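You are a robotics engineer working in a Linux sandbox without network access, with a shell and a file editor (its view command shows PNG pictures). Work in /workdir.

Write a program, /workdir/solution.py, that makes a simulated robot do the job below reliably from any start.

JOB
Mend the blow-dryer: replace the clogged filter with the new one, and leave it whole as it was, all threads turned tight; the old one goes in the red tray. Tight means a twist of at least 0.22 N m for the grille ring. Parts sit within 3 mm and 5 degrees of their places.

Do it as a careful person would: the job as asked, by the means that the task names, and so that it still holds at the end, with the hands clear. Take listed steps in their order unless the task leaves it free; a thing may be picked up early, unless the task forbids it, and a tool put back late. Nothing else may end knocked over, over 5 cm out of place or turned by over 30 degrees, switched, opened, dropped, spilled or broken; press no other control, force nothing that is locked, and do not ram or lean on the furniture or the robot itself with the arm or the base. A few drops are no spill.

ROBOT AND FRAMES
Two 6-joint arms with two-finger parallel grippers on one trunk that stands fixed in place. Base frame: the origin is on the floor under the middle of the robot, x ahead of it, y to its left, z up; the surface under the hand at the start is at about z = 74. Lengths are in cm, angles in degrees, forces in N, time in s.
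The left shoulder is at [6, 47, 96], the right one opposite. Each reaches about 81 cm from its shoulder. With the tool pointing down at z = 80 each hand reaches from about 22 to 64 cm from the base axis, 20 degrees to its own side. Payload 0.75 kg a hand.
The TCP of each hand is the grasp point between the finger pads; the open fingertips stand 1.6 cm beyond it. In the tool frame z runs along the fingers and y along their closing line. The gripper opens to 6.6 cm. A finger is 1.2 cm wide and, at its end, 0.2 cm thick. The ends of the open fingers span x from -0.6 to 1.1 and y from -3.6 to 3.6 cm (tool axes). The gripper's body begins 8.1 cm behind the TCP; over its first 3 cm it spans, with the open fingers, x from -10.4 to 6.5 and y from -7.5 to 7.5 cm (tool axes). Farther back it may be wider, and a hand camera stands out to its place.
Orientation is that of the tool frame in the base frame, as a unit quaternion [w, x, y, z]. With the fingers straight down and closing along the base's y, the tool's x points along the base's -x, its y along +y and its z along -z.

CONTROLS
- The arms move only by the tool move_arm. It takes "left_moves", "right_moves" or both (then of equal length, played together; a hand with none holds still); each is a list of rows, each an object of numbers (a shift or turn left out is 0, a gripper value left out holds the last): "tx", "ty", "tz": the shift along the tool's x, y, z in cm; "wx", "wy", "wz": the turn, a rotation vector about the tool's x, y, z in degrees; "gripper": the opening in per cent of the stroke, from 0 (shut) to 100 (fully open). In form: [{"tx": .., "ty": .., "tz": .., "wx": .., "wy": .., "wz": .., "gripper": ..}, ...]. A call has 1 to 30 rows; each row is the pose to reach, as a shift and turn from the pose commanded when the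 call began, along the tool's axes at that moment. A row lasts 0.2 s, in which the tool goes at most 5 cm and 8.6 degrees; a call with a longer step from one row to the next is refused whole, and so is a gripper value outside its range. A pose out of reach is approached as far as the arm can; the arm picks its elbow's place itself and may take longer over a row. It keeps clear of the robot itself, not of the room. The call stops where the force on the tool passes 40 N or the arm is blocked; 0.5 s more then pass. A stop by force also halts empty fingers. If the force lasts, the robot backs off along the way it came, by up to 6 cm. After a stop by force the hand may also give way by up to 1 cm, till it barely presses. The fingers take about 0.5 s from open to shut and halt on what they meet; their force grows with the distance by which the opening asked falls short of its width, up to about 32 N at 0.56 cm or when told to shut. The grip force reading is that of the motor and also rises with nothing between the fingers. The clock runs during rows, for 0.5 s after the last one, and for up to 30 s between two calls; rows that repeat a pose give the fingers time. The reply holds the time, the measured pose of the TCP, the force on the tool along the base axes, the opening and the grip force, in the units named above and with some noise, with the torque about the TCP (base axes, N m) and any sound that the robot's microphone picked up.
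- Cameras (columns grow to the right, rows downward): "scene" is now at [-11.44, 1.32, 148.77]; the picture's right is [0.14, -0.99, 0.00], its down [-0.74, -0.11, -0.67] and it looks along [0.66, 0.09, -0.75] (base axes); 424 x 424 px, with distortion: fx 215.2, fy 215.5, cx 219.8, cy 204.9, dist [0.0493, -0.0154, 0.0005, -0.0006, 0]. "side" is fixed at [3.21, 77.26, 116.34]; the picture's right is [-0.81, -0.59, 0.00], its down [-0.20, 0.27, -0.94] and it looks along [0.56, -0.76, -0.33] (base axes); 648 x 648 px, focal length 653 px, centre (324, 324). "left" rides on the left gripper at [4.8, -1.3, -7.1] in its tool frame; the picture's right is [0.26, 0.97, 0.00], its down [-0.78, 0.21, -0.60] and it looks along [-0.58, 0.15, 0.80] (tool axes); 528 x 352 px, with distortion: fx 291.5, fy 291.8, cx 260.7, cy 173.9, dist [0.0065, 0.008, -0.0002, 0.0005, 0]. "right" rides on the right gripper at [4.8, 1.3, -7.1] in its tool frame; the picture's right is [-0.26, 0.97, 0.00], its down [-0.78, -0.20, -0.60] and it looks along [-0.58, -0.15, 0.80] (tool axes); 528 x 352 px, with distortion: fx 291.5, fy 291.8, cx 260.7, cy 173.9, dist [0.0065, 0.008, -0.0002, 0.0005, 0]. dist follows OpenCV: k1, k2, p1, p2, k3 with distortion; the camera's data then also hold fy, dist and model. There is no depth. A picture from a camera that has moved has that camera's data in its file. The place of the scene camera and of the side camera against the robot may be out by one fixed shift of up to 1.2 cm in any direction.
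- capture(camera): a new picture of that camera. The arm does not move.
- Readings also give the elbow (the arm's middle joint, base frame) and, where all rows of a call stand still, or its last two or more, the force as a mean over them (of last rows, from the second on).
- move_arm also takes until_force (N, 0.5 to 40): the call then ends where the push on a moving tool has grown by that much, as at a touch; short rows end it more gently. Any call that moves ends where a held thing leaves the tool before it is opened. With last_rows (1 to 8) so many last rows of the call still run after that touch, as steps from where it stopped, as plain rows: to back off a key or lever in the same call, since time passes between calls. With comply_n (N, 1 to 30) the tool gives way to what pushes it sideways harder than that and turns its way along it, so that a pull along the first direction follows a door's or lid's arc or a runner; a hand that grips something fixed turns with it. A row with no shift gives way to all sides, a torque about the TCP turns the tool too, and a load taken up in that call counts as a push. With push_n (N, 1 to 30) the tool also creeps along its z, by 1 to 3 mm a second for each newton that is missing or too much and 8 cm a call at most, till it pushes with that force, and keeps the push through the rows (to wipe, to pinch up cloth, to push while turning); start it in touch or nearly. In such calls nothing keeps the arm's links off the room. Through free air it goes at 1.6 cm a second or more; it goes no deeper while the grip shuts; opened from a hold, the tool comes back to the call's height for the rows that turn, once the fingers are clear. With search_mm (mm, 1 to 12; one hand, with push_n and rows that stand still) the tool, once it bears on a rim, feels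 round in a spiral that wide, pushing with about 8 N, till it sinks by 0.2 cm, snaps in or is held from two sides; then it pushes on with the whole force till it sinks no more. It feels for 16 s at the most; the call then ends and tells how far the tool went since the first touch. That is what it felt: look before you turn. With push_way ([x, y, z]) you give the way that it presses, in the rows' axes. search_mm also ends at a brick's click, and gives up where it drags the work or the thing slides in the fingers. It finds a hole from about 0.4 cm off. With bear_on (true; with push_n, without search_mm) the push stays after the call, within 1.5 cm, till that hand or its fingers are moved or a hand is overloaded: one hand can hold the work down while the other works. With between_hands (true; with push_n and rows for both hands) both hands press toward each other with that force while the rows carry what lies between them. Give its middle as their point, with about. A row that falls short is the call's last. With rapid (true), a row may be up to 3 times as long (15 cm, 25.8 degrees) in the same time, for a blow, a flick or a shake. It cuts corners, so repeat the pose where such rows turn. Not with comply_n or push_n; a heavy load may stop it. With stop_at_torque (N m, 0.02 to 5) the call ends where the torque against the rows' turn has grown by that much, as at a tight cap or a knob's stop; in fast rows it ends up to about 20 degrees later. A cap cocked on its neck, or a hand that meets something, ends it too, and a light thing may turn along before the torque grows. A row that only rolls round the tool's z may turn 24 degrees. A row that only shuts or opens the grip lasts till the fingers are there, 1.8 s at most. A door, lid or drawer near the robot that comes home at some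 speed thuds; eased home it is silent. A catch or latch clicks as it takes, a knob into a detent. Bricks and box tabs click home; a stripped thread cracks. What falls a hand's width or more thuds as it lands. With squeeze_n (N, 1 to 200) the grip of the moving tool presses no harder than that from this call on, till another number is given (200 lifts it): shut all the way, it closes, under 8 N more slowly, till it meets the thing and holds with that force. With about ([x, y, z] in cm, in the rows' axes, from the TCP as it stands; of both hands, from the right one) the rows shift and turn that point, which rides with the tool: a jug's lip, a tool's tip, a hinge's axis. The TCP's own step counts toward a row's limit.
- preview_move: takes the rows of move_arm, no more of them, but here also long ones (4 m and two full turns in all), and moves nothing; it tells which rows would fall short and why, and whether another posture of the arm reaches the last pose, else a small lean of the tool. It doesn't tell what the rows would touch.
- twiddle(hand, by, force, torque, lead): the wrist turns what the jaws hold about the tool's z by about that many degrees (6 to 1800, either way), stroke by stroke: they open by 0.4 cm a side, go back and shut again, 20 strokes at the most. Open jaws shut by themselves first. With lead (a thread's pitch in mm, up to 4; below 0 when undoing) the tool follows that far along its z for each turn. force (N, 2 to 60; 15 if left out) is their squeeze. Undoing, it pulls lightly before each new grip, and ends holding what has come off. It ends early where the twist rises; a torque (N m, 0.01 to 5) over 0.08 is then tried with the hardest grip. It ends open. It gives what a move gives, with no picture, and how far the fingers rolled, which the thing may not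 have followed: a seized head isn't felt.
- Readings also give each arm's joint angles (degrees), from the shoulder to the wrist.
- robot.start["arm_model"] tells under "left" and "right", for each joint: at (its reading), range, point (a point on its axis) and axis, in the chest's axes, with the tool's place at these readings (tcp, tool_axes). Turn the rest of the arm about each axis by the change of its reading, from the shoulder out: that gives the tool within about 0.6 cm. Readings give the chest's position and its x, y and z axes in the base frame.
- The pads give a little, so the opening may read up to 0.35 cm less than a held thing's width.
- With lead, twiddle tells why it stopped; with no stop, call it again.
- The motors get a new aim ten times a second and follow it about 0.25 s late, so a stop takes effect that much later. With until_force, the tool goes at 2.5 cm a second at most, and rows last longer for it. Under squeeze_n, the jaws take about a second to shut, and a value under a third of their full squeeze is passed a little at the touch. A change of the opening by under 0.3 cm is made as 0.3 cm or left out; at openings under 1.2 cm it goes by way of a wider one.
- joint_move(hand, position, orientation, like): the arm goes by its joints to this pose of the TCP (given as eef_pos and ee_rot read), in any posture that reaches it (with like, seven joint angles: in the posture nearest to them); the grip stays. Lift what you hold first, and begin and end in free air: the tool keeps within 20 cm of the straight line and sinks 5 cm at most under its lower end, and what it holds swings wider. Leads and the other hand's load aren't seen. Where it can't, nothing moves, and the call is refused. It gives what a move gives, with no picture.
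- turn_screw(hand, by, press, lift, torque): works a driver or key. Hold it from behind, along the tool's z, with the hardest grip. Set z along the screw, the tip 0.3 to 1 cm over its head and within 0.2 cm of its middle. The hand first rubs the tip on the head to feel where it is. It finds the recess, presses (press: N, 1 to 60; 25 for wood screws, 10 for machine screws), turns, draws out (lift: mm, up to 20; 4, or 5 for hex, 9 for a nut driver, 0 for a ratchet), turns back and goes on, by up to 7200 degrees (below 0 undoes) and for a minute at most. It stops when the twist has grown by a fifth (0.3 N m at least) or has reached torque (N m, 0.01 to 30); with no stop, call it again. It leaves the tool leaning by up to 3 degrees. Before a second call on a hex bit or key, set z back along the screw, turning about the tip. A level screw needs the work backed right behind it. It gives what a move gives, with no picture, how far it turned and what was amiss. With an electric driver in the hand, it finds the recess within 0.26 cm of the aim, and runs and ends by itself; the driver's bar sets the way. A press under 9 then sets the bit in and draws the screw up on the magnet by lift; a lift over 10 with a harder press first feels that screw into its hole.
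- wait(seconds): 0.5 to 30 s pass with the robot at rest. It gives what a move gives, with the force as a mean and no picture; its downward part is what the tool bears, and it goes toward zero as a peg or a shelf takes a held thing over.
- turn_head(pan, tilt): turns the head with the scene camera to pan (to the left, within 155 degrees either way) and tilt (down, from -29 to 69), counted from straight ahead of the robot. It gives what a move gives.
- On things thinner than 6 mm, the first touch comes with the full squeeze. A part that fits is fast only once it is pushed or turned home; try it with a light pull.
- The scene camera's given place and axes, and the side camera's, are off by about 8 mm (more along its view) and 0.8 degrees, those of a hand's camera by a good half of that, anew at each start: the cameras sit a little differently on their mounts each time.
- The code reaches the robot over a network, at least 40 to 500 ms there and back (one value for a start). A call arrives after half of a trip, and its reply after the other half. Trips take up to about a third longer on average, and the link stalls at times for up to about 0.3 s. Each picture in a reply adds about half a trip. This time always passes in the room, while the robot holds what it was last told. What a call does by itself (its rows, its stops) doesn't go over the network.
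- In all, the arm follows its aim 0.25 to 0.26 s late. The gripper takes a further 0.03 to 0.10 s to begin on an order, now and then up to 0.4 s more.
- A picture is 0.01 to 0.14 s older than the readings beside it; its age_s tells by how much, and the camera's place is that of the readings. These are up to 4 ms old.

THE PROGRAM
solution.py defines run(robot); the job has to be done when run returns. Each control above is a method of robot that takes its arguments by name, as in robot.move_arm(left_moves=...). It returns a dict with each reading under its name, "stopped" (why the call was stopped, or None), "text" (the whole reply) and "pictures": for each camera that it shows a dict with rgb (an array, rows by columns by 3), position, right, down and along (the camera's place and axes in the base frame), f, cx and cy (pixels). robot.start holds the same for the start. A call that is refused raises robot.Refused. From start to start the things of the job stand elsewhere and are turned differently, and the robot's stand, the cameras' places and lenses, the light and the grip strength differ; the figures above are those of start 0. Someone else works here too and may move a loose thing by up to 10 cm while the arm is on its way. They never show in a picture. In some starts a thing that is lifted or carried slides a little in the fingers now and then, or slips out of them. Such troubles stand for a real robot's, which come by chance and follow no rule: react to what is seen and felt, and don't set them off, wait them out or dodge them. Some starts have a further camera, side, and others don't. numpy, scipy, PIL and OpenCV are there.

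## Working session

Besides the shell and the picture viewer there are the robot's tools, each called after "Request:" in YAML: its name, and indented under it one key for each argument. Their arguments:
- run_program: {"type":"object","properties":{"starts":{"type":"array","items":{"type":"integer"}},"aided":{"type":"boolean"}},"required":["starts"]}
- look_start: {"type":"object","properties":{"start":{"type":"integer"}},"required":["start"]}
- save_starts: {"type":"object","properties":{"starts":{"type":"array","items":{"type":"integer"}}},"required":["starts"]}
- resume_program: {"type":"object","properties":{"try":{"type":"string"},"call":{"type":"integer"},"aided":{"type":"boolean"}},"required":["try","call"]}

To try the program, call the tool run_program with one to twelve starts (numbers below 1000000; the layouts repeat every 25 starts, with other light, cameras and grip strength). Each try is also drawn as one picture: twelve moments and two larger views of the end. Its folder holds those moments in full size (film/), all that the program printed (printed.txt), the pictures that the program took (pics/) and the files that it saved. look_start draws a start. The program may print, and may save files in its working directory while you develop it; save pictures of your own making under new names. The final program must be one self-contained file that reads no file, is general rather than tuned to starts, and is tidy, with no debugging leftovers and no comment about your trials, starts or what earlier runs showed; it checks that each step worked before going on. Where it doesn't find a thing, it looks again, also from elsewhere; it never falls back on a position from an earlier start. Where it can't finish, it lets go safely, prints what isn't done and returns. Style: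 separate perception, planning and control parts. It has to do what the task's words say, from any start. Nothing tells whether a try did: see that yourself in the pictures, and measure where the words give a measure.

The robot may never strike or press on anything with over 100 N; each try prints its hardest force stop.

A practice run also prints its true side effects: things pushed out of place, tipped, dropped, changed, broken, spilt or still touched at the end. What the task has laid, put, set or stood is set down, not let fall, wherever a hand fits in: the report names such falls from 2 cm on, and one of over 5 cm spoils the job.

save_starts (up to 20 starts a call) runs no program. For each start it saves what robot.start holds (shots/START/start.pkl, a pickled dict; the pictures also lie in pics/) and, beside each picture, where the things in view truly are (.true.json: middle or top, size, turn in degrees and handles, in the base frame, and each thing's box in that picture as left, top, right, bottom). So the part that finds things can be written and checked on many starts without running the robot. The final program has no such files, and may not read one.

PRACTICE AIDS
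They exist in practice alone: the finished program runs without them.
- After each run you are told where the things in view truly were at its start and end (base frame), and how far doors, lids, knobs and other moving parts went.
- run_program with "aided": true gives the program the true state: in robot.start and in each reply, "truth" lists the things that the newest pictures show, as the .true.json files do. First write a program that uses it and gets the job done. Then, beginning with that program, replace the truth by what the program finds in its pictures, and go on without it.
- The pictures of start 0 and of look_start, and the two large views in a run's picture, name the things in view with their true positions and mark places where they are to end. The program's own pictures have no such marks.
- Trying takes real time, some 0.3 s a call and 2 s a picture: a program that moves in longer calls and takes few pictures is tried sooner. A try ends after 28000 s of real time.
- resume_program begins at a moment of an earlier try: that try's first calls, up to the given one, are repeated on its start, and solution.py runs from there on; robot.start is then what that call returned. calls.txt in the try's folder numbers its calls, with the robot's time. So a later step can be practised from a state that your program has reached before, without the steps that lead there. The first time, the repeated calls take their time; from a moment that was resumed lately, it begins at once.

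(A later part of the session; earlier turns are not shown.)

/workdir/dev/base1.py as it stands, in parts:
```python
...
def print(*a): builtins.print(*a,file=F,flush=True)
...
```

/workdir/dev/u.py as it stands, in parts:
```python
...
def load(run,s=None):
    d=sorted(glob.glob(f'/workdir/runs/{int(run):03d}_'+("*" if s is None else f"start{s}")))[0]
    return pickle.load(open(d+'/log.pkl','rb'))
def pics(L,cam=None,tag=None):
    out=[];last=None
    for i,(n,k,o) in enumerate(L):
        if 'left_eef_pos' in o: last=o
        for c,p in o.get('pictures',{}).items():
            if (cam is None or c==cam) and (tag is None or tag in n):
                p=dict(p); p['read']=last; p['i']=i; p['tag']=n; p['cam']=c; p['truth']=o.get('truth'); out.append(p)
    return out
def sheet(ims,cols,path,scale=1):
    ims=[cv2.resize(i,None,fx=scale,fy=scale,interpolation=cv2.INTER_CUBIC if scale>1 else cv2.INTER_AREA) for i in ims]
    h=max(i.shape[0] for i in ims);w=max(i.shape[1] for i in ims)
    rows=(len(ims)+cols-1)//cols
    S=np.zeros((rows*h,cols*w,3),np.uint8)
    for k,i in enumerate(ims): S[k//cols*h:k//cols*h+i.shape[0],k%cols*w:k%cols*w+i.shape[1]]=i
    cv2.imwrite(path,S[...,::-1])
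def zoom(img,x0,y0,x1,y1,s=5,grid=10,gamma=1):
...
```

Request:
run_program:
  starts: [0]
  aided: true

```text
start 0: the program ran to its end; ended at 180 s after 151 calls; force stops 0; side effects: none; picture: runs/006_start0/film.png
truly, at the start (base frame, cm): new filter middle [48.6, 36.4, 75.2], turned -75.0 degrees; black grille middle [48.1, 20.0, 89.1], turned -90.0 degrees; grille ring middle [48.1, 20.0, 88.4], turned -90.0 degrees; scrap top [50.1, -8.0, 74.4], turned -90.0 degrees; cream dryer housing middle [48.1, 14.4, 81.7], turned -90.0 degrees; wood-handled spoon middle [35.1, 16.0, 74.4], turned -82.0 degrees; red tray middle [50.1, -8.0, 75.3], turned -90.0 degrees
truly, at the end (base frame, cm): new filter middle [48.6, 36.4, 75.2], turned -75.0 degrees; black grille middle [36.1, 32.4, 75.2], turned -90.0 degrees; grille ring middle [38.3, 42.1, 74.7], turned -17.0 degrees; clogged filter middle [28.9, 25.1, 75.2], turned -79.0 degrees; scrap top [50.1, -8.0, 74.4], turned -90.0 degrees; cream dryer housing middle [48.1, 14.5, 82.1], turned -91.0 degrees; wood-handled spoon middle [35.1, 16.0, 74.4], turned -82.0 degrees; leaflet middle [78.6, 26.3, 87.3], turned -82.0 degrees; red tray middle [50.1, -8.0, 75.3], turned -90.0 degrees
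```

```bash
cd /workdir; cat runs/006*/out.txt | tr -s ' ' | tr -d "',"
```

```text
look [43.02 20.85 98.46] [0.11 0.05 0.1 ] [-1.69 1.32 -1.71] 0.91
look [48.05 19.89 91.32] [-0.16 0.07 0.08] [-1.38 0.55 -1.46] 0.75
down 15.0 [48.19 20.02 89.57] [ -0.04 0.03 174.84] q6 -150.2 w 6.59 0.1 F [-4.3 2.3 -0.5] [-0.07 -0.13 0.02] [(bl 48.1 20.0 89.1 -90.0 0) (gr 48.1 20.0 88.4 -90.0 0)]
grip 16.8 [48.21 19.97 89.68] [ 0.08 0.18 174.88] q6 -150.2 w 5.89 32.2 F [-5.0 1.9 0.8] [-0.04 -0.12 0.0] [(bl 48.1 20.0 89.2 -90.0 0) (gr 48.1 20.0 88.5 -90.0 0)]
turn 18.2 [48.21 20.13 89.74] [ -0.22 0.27 -125.84] q6 -91.0 w 5.89 31.4 F [-4.6 3.7 7.1] [0.07 0.11 -0.03] [(bl 48.2 19.9 89.2 -90.0 0) (gr 48.2 19.9 88.6 -31.0 0)]
turn 19.7 [48.13 20.08 89.79] [ -0.06 0.32 -65.69] q6 -30.8 w 5.89 32.6 F [-6.4 3.6 12.1] [-0.09 0.01 -0.04] [(bl 48.3 19.8 89.3 -90.0 1) (gr 48.3 19.8 88.6 30.0 1)]
turn 21.1 [48.07 19.91 89.8 ] [ 0.12 0.19 -6. ] q6 29.1 w 5.87 31.8 F [-4.7 2.9 2.3] [0.22 0.0 -0.06] [(bl 48.4 19.8 89.3 -90.0 2) (gr 48.4 19.8 88.7 90.0 2)]
turn 22.5 [48.14 19.8 89.83] [-0.04 0.01 54.06] q6 89.2 w 5.89 31.7 F [-4.2 2.5 1.9] [0.06 0.01 -0.02] [(bl 48.4 19.9 89.3 -90.0 1) (gr 48.4 19.9 88.8 151.0 1)]
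turn 24.1 [48.29 19.79 89.91] [ -0.35 -0.01 114.23] q6 149.3 w 5.87 31.4 F [0.2 -0.5 5.7] [0.06 0.14 -0.05] [(bl 48.4 19.9 89.4 -90.0 1) (gr 48.3 19.9 88.8 -149.0 1)]
lift 25.1 [48.27 19.8 89.95] [ -0.08 0.07 114.42] q6 149.5 w 5.87 31.7 F [-3.4 2.5 -3.6] [-0.06 -0.26 -0.07] [(bl 48.4 19.9 89.4 -90.0 1) (gr 48.3 19.9 88.8 -148.0 1)]
lift 26.3 [48.23 19.89 89.95] [ 0.25 -0.07 114.41] q6 149.5 w 5.87 31.6 F [-2.2 0.5 -7.7] [-0.05 -0.43 -0.06] [(bl 48.3 20.0 89.4 -90.0 1) (gr 48.3 20.0 88.8 -148.0 1)]
lift 27.3 [48.16 20.07 90.07] [ 0.99 -0.2 114.52] q6 149.5 w 5.86 30.5 F [-3.9 3.1 -6.7] [0.0 -0.35 -0.03] [(bl 48.2 20.2 89.5 -90.0 1) (gr 48.2 20.2 89.0 -148.0 1)]
back 28.8 [48.29 19.92 89.94] [ 0.3 0.06 114.68] q6 149.6 w 5.86 32.0 F [-0.3 -0.8 6.5] [0.1 0.32 0.01] [(bl 48.3 20.0 89.4 -90.0 1) (gr 48.3 20.0 88.9 -148.0 1)]
open 30.9 [48.3 19.9 89.93] [ 0.21 0.06 114.65] q6 149.6 w 6.59 0.0 F [0.0 0.0 0.1] [-0.01 0.01 0.03] [(bl 48.3 20.0 89.4 -90.0 1) (gr 48.3 20.0 88.9 -148.0 1)]
up 32.2 [48.13 20.04 91.55] [ 0.71 -0.01 114.93] q6 149.8 w 6.59 0.1 F [0.3 -0.5 -2.6] [-0.08 -0.11 -0.01] [(bl 48.3 20.0 89.4 -90.0 1) (gr 48.3 20.0 88.9 -148.0 1)]
look [48.49 19.87 91.97] [-0.27 0.08 0.29] [-1.64 -1.06 -1.36] 0.7
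down 42.7 [48.35 20.08 90.01] [ 0.88 0.02 175. ] q6 -151.0 w 6.59 0.1 F [-5.8 4.2 -0.3] [-0.04 -0.07 -0.01] [(bl 48.3 20.0 89.4 -90.0 1) (gr 48.3 20.0 88.9 -148.0 1)]
grip 44.5 [48.39 20.06 90.02] [ 1. -0.27 174.92] q6 -151.0 w 5.84 31.9 F [-1.7 -0.8 1.0] [-0.09 0.06 0.03] [(bl 48.3 20.0 89.4 -90.0 1) (gr 48.3 20.0 88.9 -148.0 1)]
turn 45.9 [48.37 20.07 90.04] [ -0.71 0.61 -125.7 ] q6 -91.7 w 5.84 32.0 F [-2.5 1.1 7.2] [0.08 0.2 -0.05] [(bl 48.4 19.8 89.4 -91.0 2) (gr 48.4 19.8 88.9 -89.0 2)]
turn 47.4 [48.32 20.04 90.07] [ -0.24 0.77 -65.97] q6 -31.9 w 5.84 31.9 F [-1.8 -0.4 8.8] [0.05 0.03 -0.07] [(bl 48.6 19.7 89.4 -91.0 3) (gr 48.6 19.8 88.9 -29.0 3)]
turn 48.8 [48.24 19.91 90.09] [ 0.23 0.65 -6.19] q6 28.1 w 5.84 32.4 F [-0.2 -2.6 4.7] [0.25 0.03 -0.06] [(bl 48.7 19.8 89.4 -91.0 3) (gr 48.7 19.9 88.9 31.0 3)]
turn 50.4 [48.34 19.89 90.1 ] [ 0.28 0.48 54.44] q6 88.6 w 5.84 31.6 F [2.2 -2.4 5.7] [0.11 0.22 -0.08] [(bl 48.7 20.0 89.4 -91.0 3) (gr 48.7 20.0 89.0 91.0 3)]
turn 51.8 [48.44 19.96 90.17] [ 0.49 0.28 114.02] q6 148.1 w 5.84 31.9 F [-2.6 1.3 -2.7] [-0.07 -0.11 -0.05] [(bl 48.5 20.1 89.4 -91.0 2) (gr 48.5 20.1 89.0 151.0 2)]
lift 52.9 [48.45 19.97 90.17] [ 0.46 0.22 114.61] q6 148.7 w 5.84 31.9 F [-2.4 2.0 -3.1] [-0.08 -0.36 -0.03] [(bl 48.6 20.1 89.4 -91.0 2) (gr 48.5 20.1 89.0 152.0 2)]
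lift 54.0 [48.38 20.11 90.26] [ 1.02 0.1 114.81] q6 148.8 w 5.84 32.3 F [-4.4 4.2 -6.1] [-0.06 -0.39 -0.01] [(bl 48.5 20.3 89.5 -91.0 2) (gr 48.5 20.3 89.1 152.0 2)]
lift 55.0 [48.36 20.17 90.43] [ 1.34 0.08 114.9 ] q6 148.9 w 5.84 32.2 F [-3.9 2.1 -6.5] [-0.05 -0.29 -0.03] [(bl 48.5 20.3 89.6 -91.0 3) (gr 48.4 20.4 89.3 152.0 3)]
back 56.5 [48.41 20.07 90.18] [ 0.82 0.29 114.92] q6 148.9 w 5.84 32.1 F [2.1 -1.7 4.9] [0.13 0.26 0.01] [(bl 48.5 20.2 89.4 -91.0 2) (gr 48.5 20.3 89.0 152.0 2)]
open 57.6 [48.47 20.1 90.18] [ 0.72 0.1 114.9 ] q6 148.9 w 6.59 0.1 F [-1.4 1.6 0.3] [-0.01 0.05 0.01] [(bl 48.5 20.2 89.4 -91.0 2) (gr 48.5 20.2 89.0 152.0 2)]
up 58.8 [48.27 20.17 92.08] [ 1.24 0.09 114.92] q6 148.9 w 6.59 0.0 F [-0.1 -0.3 -1.6] [-0.11 -0.11 -0.02] [(bl 48.5 20.2 89.4 -91.0 2) (gr 48.5 20.2 89.0 152.0 2)]
look [48.77 20.05 91.75] [-0.3 -0.02 0.38] [-0.49 -2.14 -0.55] 0.75
down 70.5 [48.31 20.34 90.01] [ 1.32 -0.58 174.88] q6 -153.1 w 6.59 0.0 F [-5.9 5.0 0.5] [-0.09 -0.11 0.01] [(bl 48.5 20.2 89.4 -91.0 2) (gr 48.5 20.2 89.0 152.0 2)]
grip 72.3 [48.29 20.26 90.03] [ 1.35 -0.4 174.87] q6 -153.1 w 5.92 32.3 F [-0.5 0.6 3.2] [0.05 0.21 -0.02] [(bl 48.5 20.3 89.4 -91.0 3) (gr 48.5 20.3 89.0 151.0 3)]
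turn 73.7 [48.34 20.1 90.06] [ -0.91 0.56 -125.92] q6 -93.9 w 5.94 32.1 F [-4.0 1.4 -0.5] [-0.31 -0.31 -0.04] [(bl 48.5 20.1 89.4 -91.0 2) (gr 48.5 20.1 89.1 -149.0 2)]
turn 75.1 [48.38 20.11 90.1 ] [ -0.34 0.74 -65.96] q6 -33.9 w 5.94 32.2 F [-2.4 -0.2 0.8] [-0.11 -0.15 -0.01] [(bl 48.6 20.1 89.4 -91.0 3) (gr 48.6 20.1 89.1 -89.0 3)]
turn 76.6 [48.31 20.15 90.11] [ 0.28 0.91 -5.75] q6 26.4 w 5.94 32.5 F [-1.9 0.0 -0.7] [-0.14 -0.09 -0.01] [(bl 48.6 20.1 89.4 -91.0 3) (gr 48.6 20.2 89.1 -29.0 3)]
turn 78.1 [48.31 20.14 90.14] [ 0.69 0.77 53.95] q6 86.0 w 5.94 32.4 F [-1.2 -1.7 2.7] [0.01 0.01 -0.01] [(bl 48.6 20.1 89.4 -91.0 3) (gr 48.6 20.2 89.1 31.0 4)]
turn 79.5 [48.35 20.16 90.15] [ 1.11 0.24 114.21] q6 146.3 w 5.94 32.2 F [-3.0 -0.1 -0.1] [-0.08 -0.09 0.01] [(bl 48.6 20.1 89.4 -91.0 3) (gr 48.6 20.2 89.2 91.0 4)]
lift 80.8 [48.29 20.18 90.23] [ 1.37 0.19 114.59] q6 146.7 w 5.94 31.4 F [-3.5 1.9 -0.2] [-0.15 -0.11 0.0] [(bl 48.5 20.2 89.4 -91.0 3) (gr 48.5 20.3 89.2 91.0 5)]
lift 81.8 [48.25 20.27 90.37] [ 1.84 0.17 114.62] q6 146.7 w 5.94 32.4 F [-3.7 1.3 -2.3] [-0.1 -0.12 -0.01] [(bl 48.5 20.2 89.4 -91.0 2) (gr 48.5 20.3 89.4 91.0 5)]
lift 82.9 [48.25 20.31 90.7 ] [ 2.14 0.06 114.59] q6 146.7 w 5.94 32.0 F [-4.4 3.7 -1.7] [-0.08 -0.12 0.03] [(bl 48.5 20.3 89.4 -91.0 2) (gr 48.4 20.4 89.7 91.0 5)]
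ringup 84.4 [48.47 20.27 92.41] [ 2.57 0.11 114.63] q6 146.7 w 5.94 31.8 F [-2.8 0.8 -1.9] [-0.11 -0.05 0.0] [(bl 48.5 20.3 89.4 -91.0 2) (gr 48.7 20.4 91.5 91.0 5)]
ringup 86.2 [48.6 20.26 94.67] [ 2.81 0.08 114.95] q6 147.0 w 5.94 32.0 F [-0.5 -0.7 -3.4] [-0.08 -0.09 0.01] [(bl 48.5 20.3 89.4 -91.0 2) (gr 48.8 20.3 93.7 91.0 5)]
put 96.4 [38.07 41.97 77.02] [-0.16 -0.16 -0.1 ] q6 9.2 w 5.89 30.2 F [0.6 -0.3 3.0] [0.04 0.11 -0.02] [(bl 48.5 20.3 89.4 -91.0 2) (gr 38.3 42.1 75.9 -17.0 2)]
put 97.4 [38.07 41.99 76.25] [-0.17 -0.25 -0.09] q6 9.2 w 5.89 30.6 F [0.9 0.6 1.8] [0.04 0.14 -0.04] [(bl 48.5 20.3 89.4 -91.0 2) (gr 38.3 42.1 75.1 -17.0 2)]
put 98.5 [38.02 42. 75.96] [-0.15 -0.15 -0.09] q6 9.2 w 5.89 30.8 F [-0.7 -0.7 6.3] [0.18 0.17 0.02] [(bl 48.5 20.3 89.4 -91.0 2) (gr 38.2 42.1 74.9 -17.0 2)]
put 99.5 [38.03 42.01 75.95] [-0.15 -0.21 -0.04] q6 9.3 w 5.89 31.1 F [-4.4 -0.4 15.3] [0.46 0.18 0.1] [(bl 48.5 20.3 89.4 -91.0 2) (gr 38.2 42.1 74.9 -17.0 2)]
open 101.4 [38.04 41.9 75.95] [-0.33 -0.22 0.16] q6 9.3 w 6.56 0.0 F [0.2 -2.7 2.3] [0.06 0.02 0.04] [(bl 48.5 20.3 89.4 -91.0 2) (gr 38.3 42.1 74.7 -17.0 0)]
grip 118.5 [48.48 20.28 90.85] [ 0.16 0.07 -0.18] q6 31.9 w 5.1 31.7 F [-0.7 1.2 2.4] [0.02 0.05 0.01] [(bl 48.5 20.3 89.4 -91.0 2) (cr 48.1 14.5 82.1 -91.0 2)]
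up 120.6 [48.44 20.24 92.54] [ 0.32 0.75 -0.18] q6 31.9 w 5.1 32.2 F [0.3 -0.3 -3.4] [-0.08 -0.08 -0.02] [(bl 48.4 20.2 91.1 -91.0 9) (cr 48.1 14.5 82.1 -91.0 2)]
up 122.7 [48.47 20.22 95.08] [ 0.37 0.72 -0.27] q6 31.9 w 5.1 31.9 F [0.8 -1.0 -3.0] [-0.08 -0.1 -0.01] [(bl 48.4 20.2 93.7 -91.0 9) (cr 48.1 14.5 82.1 -91.0 2)]
put 129.9 [36.24 32.19 78.15] [-0.17 -0.19 0.24] q6 25.5 w 5.1 32.2 F [0.8 -1.0 1.5] [0.11 0.14 0.04] [(bl 36.1 32.3 76.7 -90.0 10) (cr 48.1 14.5 82.1 -91.0 2)]
put 131.0 [36.24 32.21 77.36] [-0.13 -0.17 0.24] q6 25.5 w 5.1 32.2 F [1.0 0.0 1.1] [0.09 0.11 -0.03] [(bl 36.1 32.3 75.9 -90.0 10) (cr 48.1 14.5 82.1 -91.0 2)]
put 132.0 [36.22 32.21 77.09] [-0.12 -0.14 0.23] q6 25.5 w 5.1 31.8 F [0.8 0.4 1.7] [0.06 0.12 0.01] [(bl 36.1 32.3 75.7 -90.0 10) (cr 48.1 14.5 82.1 -91.0 2)]
put 133.0 [36.22 32.21 76.71] [-0.12 -0.17 0.24] q6 25.5 w 5.1 31.7 F [0.3 -0.3 1.8] [0.05 0.13 -0.03] [(bl 36.2 32.3 75.3 -90.0 3) (cr 48.1 14.5 82.1 -91.0 2)]
open 134.6 [36.23 32.26 76.69] [ 0.06 -0.25 0.35] q6 25.9 w 5.62 0.1 F [0.9 -0.3 1.8] [0.02 0.15 0.04] [(bl 36.1 32.4 75.2 -90.0 0) (cr 48.1 14.5 82.1 -91.0 2)]
grip 149.5 [48.74 20.22 90.38] [ 0.12 0.11 -0.27] q6 31.7 w 1.06 31.9 F [-3.7 2.7 2.5] [-0.13 -0.05 -0.02] [(cl 48.5 20.3 88.7 -91.0 2) (cr 48.1 14.5 82.1 -91.0 2)]
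up 151.8 [48.66 20.24 92.02] [0.44 0.61 0.07] q6 32.1 w 1.06 31.8 F [0.1 -0.4 -2.4] [-0.09 -0.11 0.02] [(cl 48.4 20.3 90.4 -91.0 2) (cr 48.1 14.5 82.1 -91.0 2)]
up 154.1 [48.73 20.21 94.75] [0.4 0.56 0.04] q6 32.1 w 1.06 31.8 F [-0.5 -0.9 -2.9] [-0.08 -0.09 0.0] [(cl 48.5 20.2 93.1 -91.0 2) (cr 48.1 14.5 82.1 -91.0 2)]
put 161.4 [29.11 24.99 78.03] [ 0.08 -0.39 0.07] q6 42.2 w 1.06 31.5 F [0.1 -1.4 2.3] [0.09 0.08 -0.01] [(cl 28.8 25.2 76.4 -80.0 1) (cr 48.1 14.5 82.1 -91.0 2)]
put 162.4 [29.09 25.02 77.14] [ 0.15 -0.33 0.14] q6 42.2 w 1.06 32.1 F [0.0 0.3 2.6] [0.1 0.11 -0.04] [(cl 28.8 25.2 75.5 -80.0 1) (cr 48.1 14.5 82.1 -91.0 2)]
put 163.5 [29.16 24.98 76.91] [ 0.02 -0.48 0.17] q6 42.2 w 1.06 32.2 F [-0.3 -0.4 6.2] [0.17 0.04 -0.02] [(cl 28.8 25.2 75.2 -80.0 1) (cr 48.1 14.5 82.1 -91.0 2)]
put 164.5 [29.17 24.96 76.85] [-0.08 -0.53 0.16] q6 42.1 w 1.06 32.3 F [-3.0 2.6 14.6] [0.23 0.22 0.0] [(cl 28.8 25.1 75.2 -79.0 0) (cr 48.1 14.5 82.1 -91.0 2)]
open 167.1 [29.16 24.97 76.88] [ 0.09 -0.42 0.05] q6 42.1 w 2.96 0.1 F [-1.1 0.6 -1.2] [-0.11 -0.08 0.01] [(cl 28.9 25.1 75.2 -79.0 0) (cr 48.1 14.5 82.1 -91.0 2)]
end 179.4 [48.36 20.19 92.71] [ 0.08 -0.03 0.03] q6 32.3 w 6.56 0.0 F [0.2 -0.3 2.2] [0.08 0.1 0.0] [(cl 28.9 25.1 75.2 -79.0 0) (cr 48.1 14.5 82.1 -91.0 2)]
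```

```bash
cd /workdir; python3 -c "
import sys; sys.path.insert(0,'dev')
from u import *
L=load(6)
P=pics(L,'left')
print([(i,p['tag'][8:]) for i,p in enumerate(P)])
sheet([P[i]['rgb'][:300,80:480] for i in (8,10,12,13,14,15,16,17,20,24,25,26,27,28,29,30,31,33,35,36,37,38,39)],4,'tmp/a.png')
S=pics(L,'side')
sheet([zoom(p['rgb'],265,260,365,370,4,0) for p in S[1:]],4,'tmp/b.png')
"
```

```text
[(0, ''), (1, 'view'), (2, 'view'), (3, 'lift'), (4, 'view'), (5, 'lift'), (6, 'view'), (7, 'lift'), (8, 'ringup'), (9, 'ringup'), (10, 'ringup'), (11, 'carrygrille ring'), (12, 'lowgrille ring'), (13, 'putgrille ring'), (14, 'tablegrille ring'), (15, 'tablegrille ring'), (16, 'grille'), (17, 'grille'), (18, 'grille'), (19, 'grilleup'), (20, 'grilleup'), (21, 'carryblack grille'), (22, 'lowblack grille'), (23, 'putblack grille'), (24, 'tableblack grille'), (25, 'tableblack grille'), (26, 'old'), (27, 'old'), (28, 'old'), (29, 'oldup'), (30, 'oldup'), (31, 'carryclogged filter'), (32, 'lowclogged filter'), (33, 'putclogged filter'), (34, 'tableclogged filter'), (35, 'tableclogged filter'), (36, 'empty'), (37, 'empty'), (38, 'empty')]Traceback (most recent call last):
  File "<string>", line 7, in <module>
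    sheet([P[i]['rgb'][:300,80:480] for i in (8,10,12,13,14,15,16,17,20,24,25,26,27,28,29,30,31,33,35,36,37,38,39)],4,'tmp/a.png')
           ~^^^
IndexError: list index out of range
```

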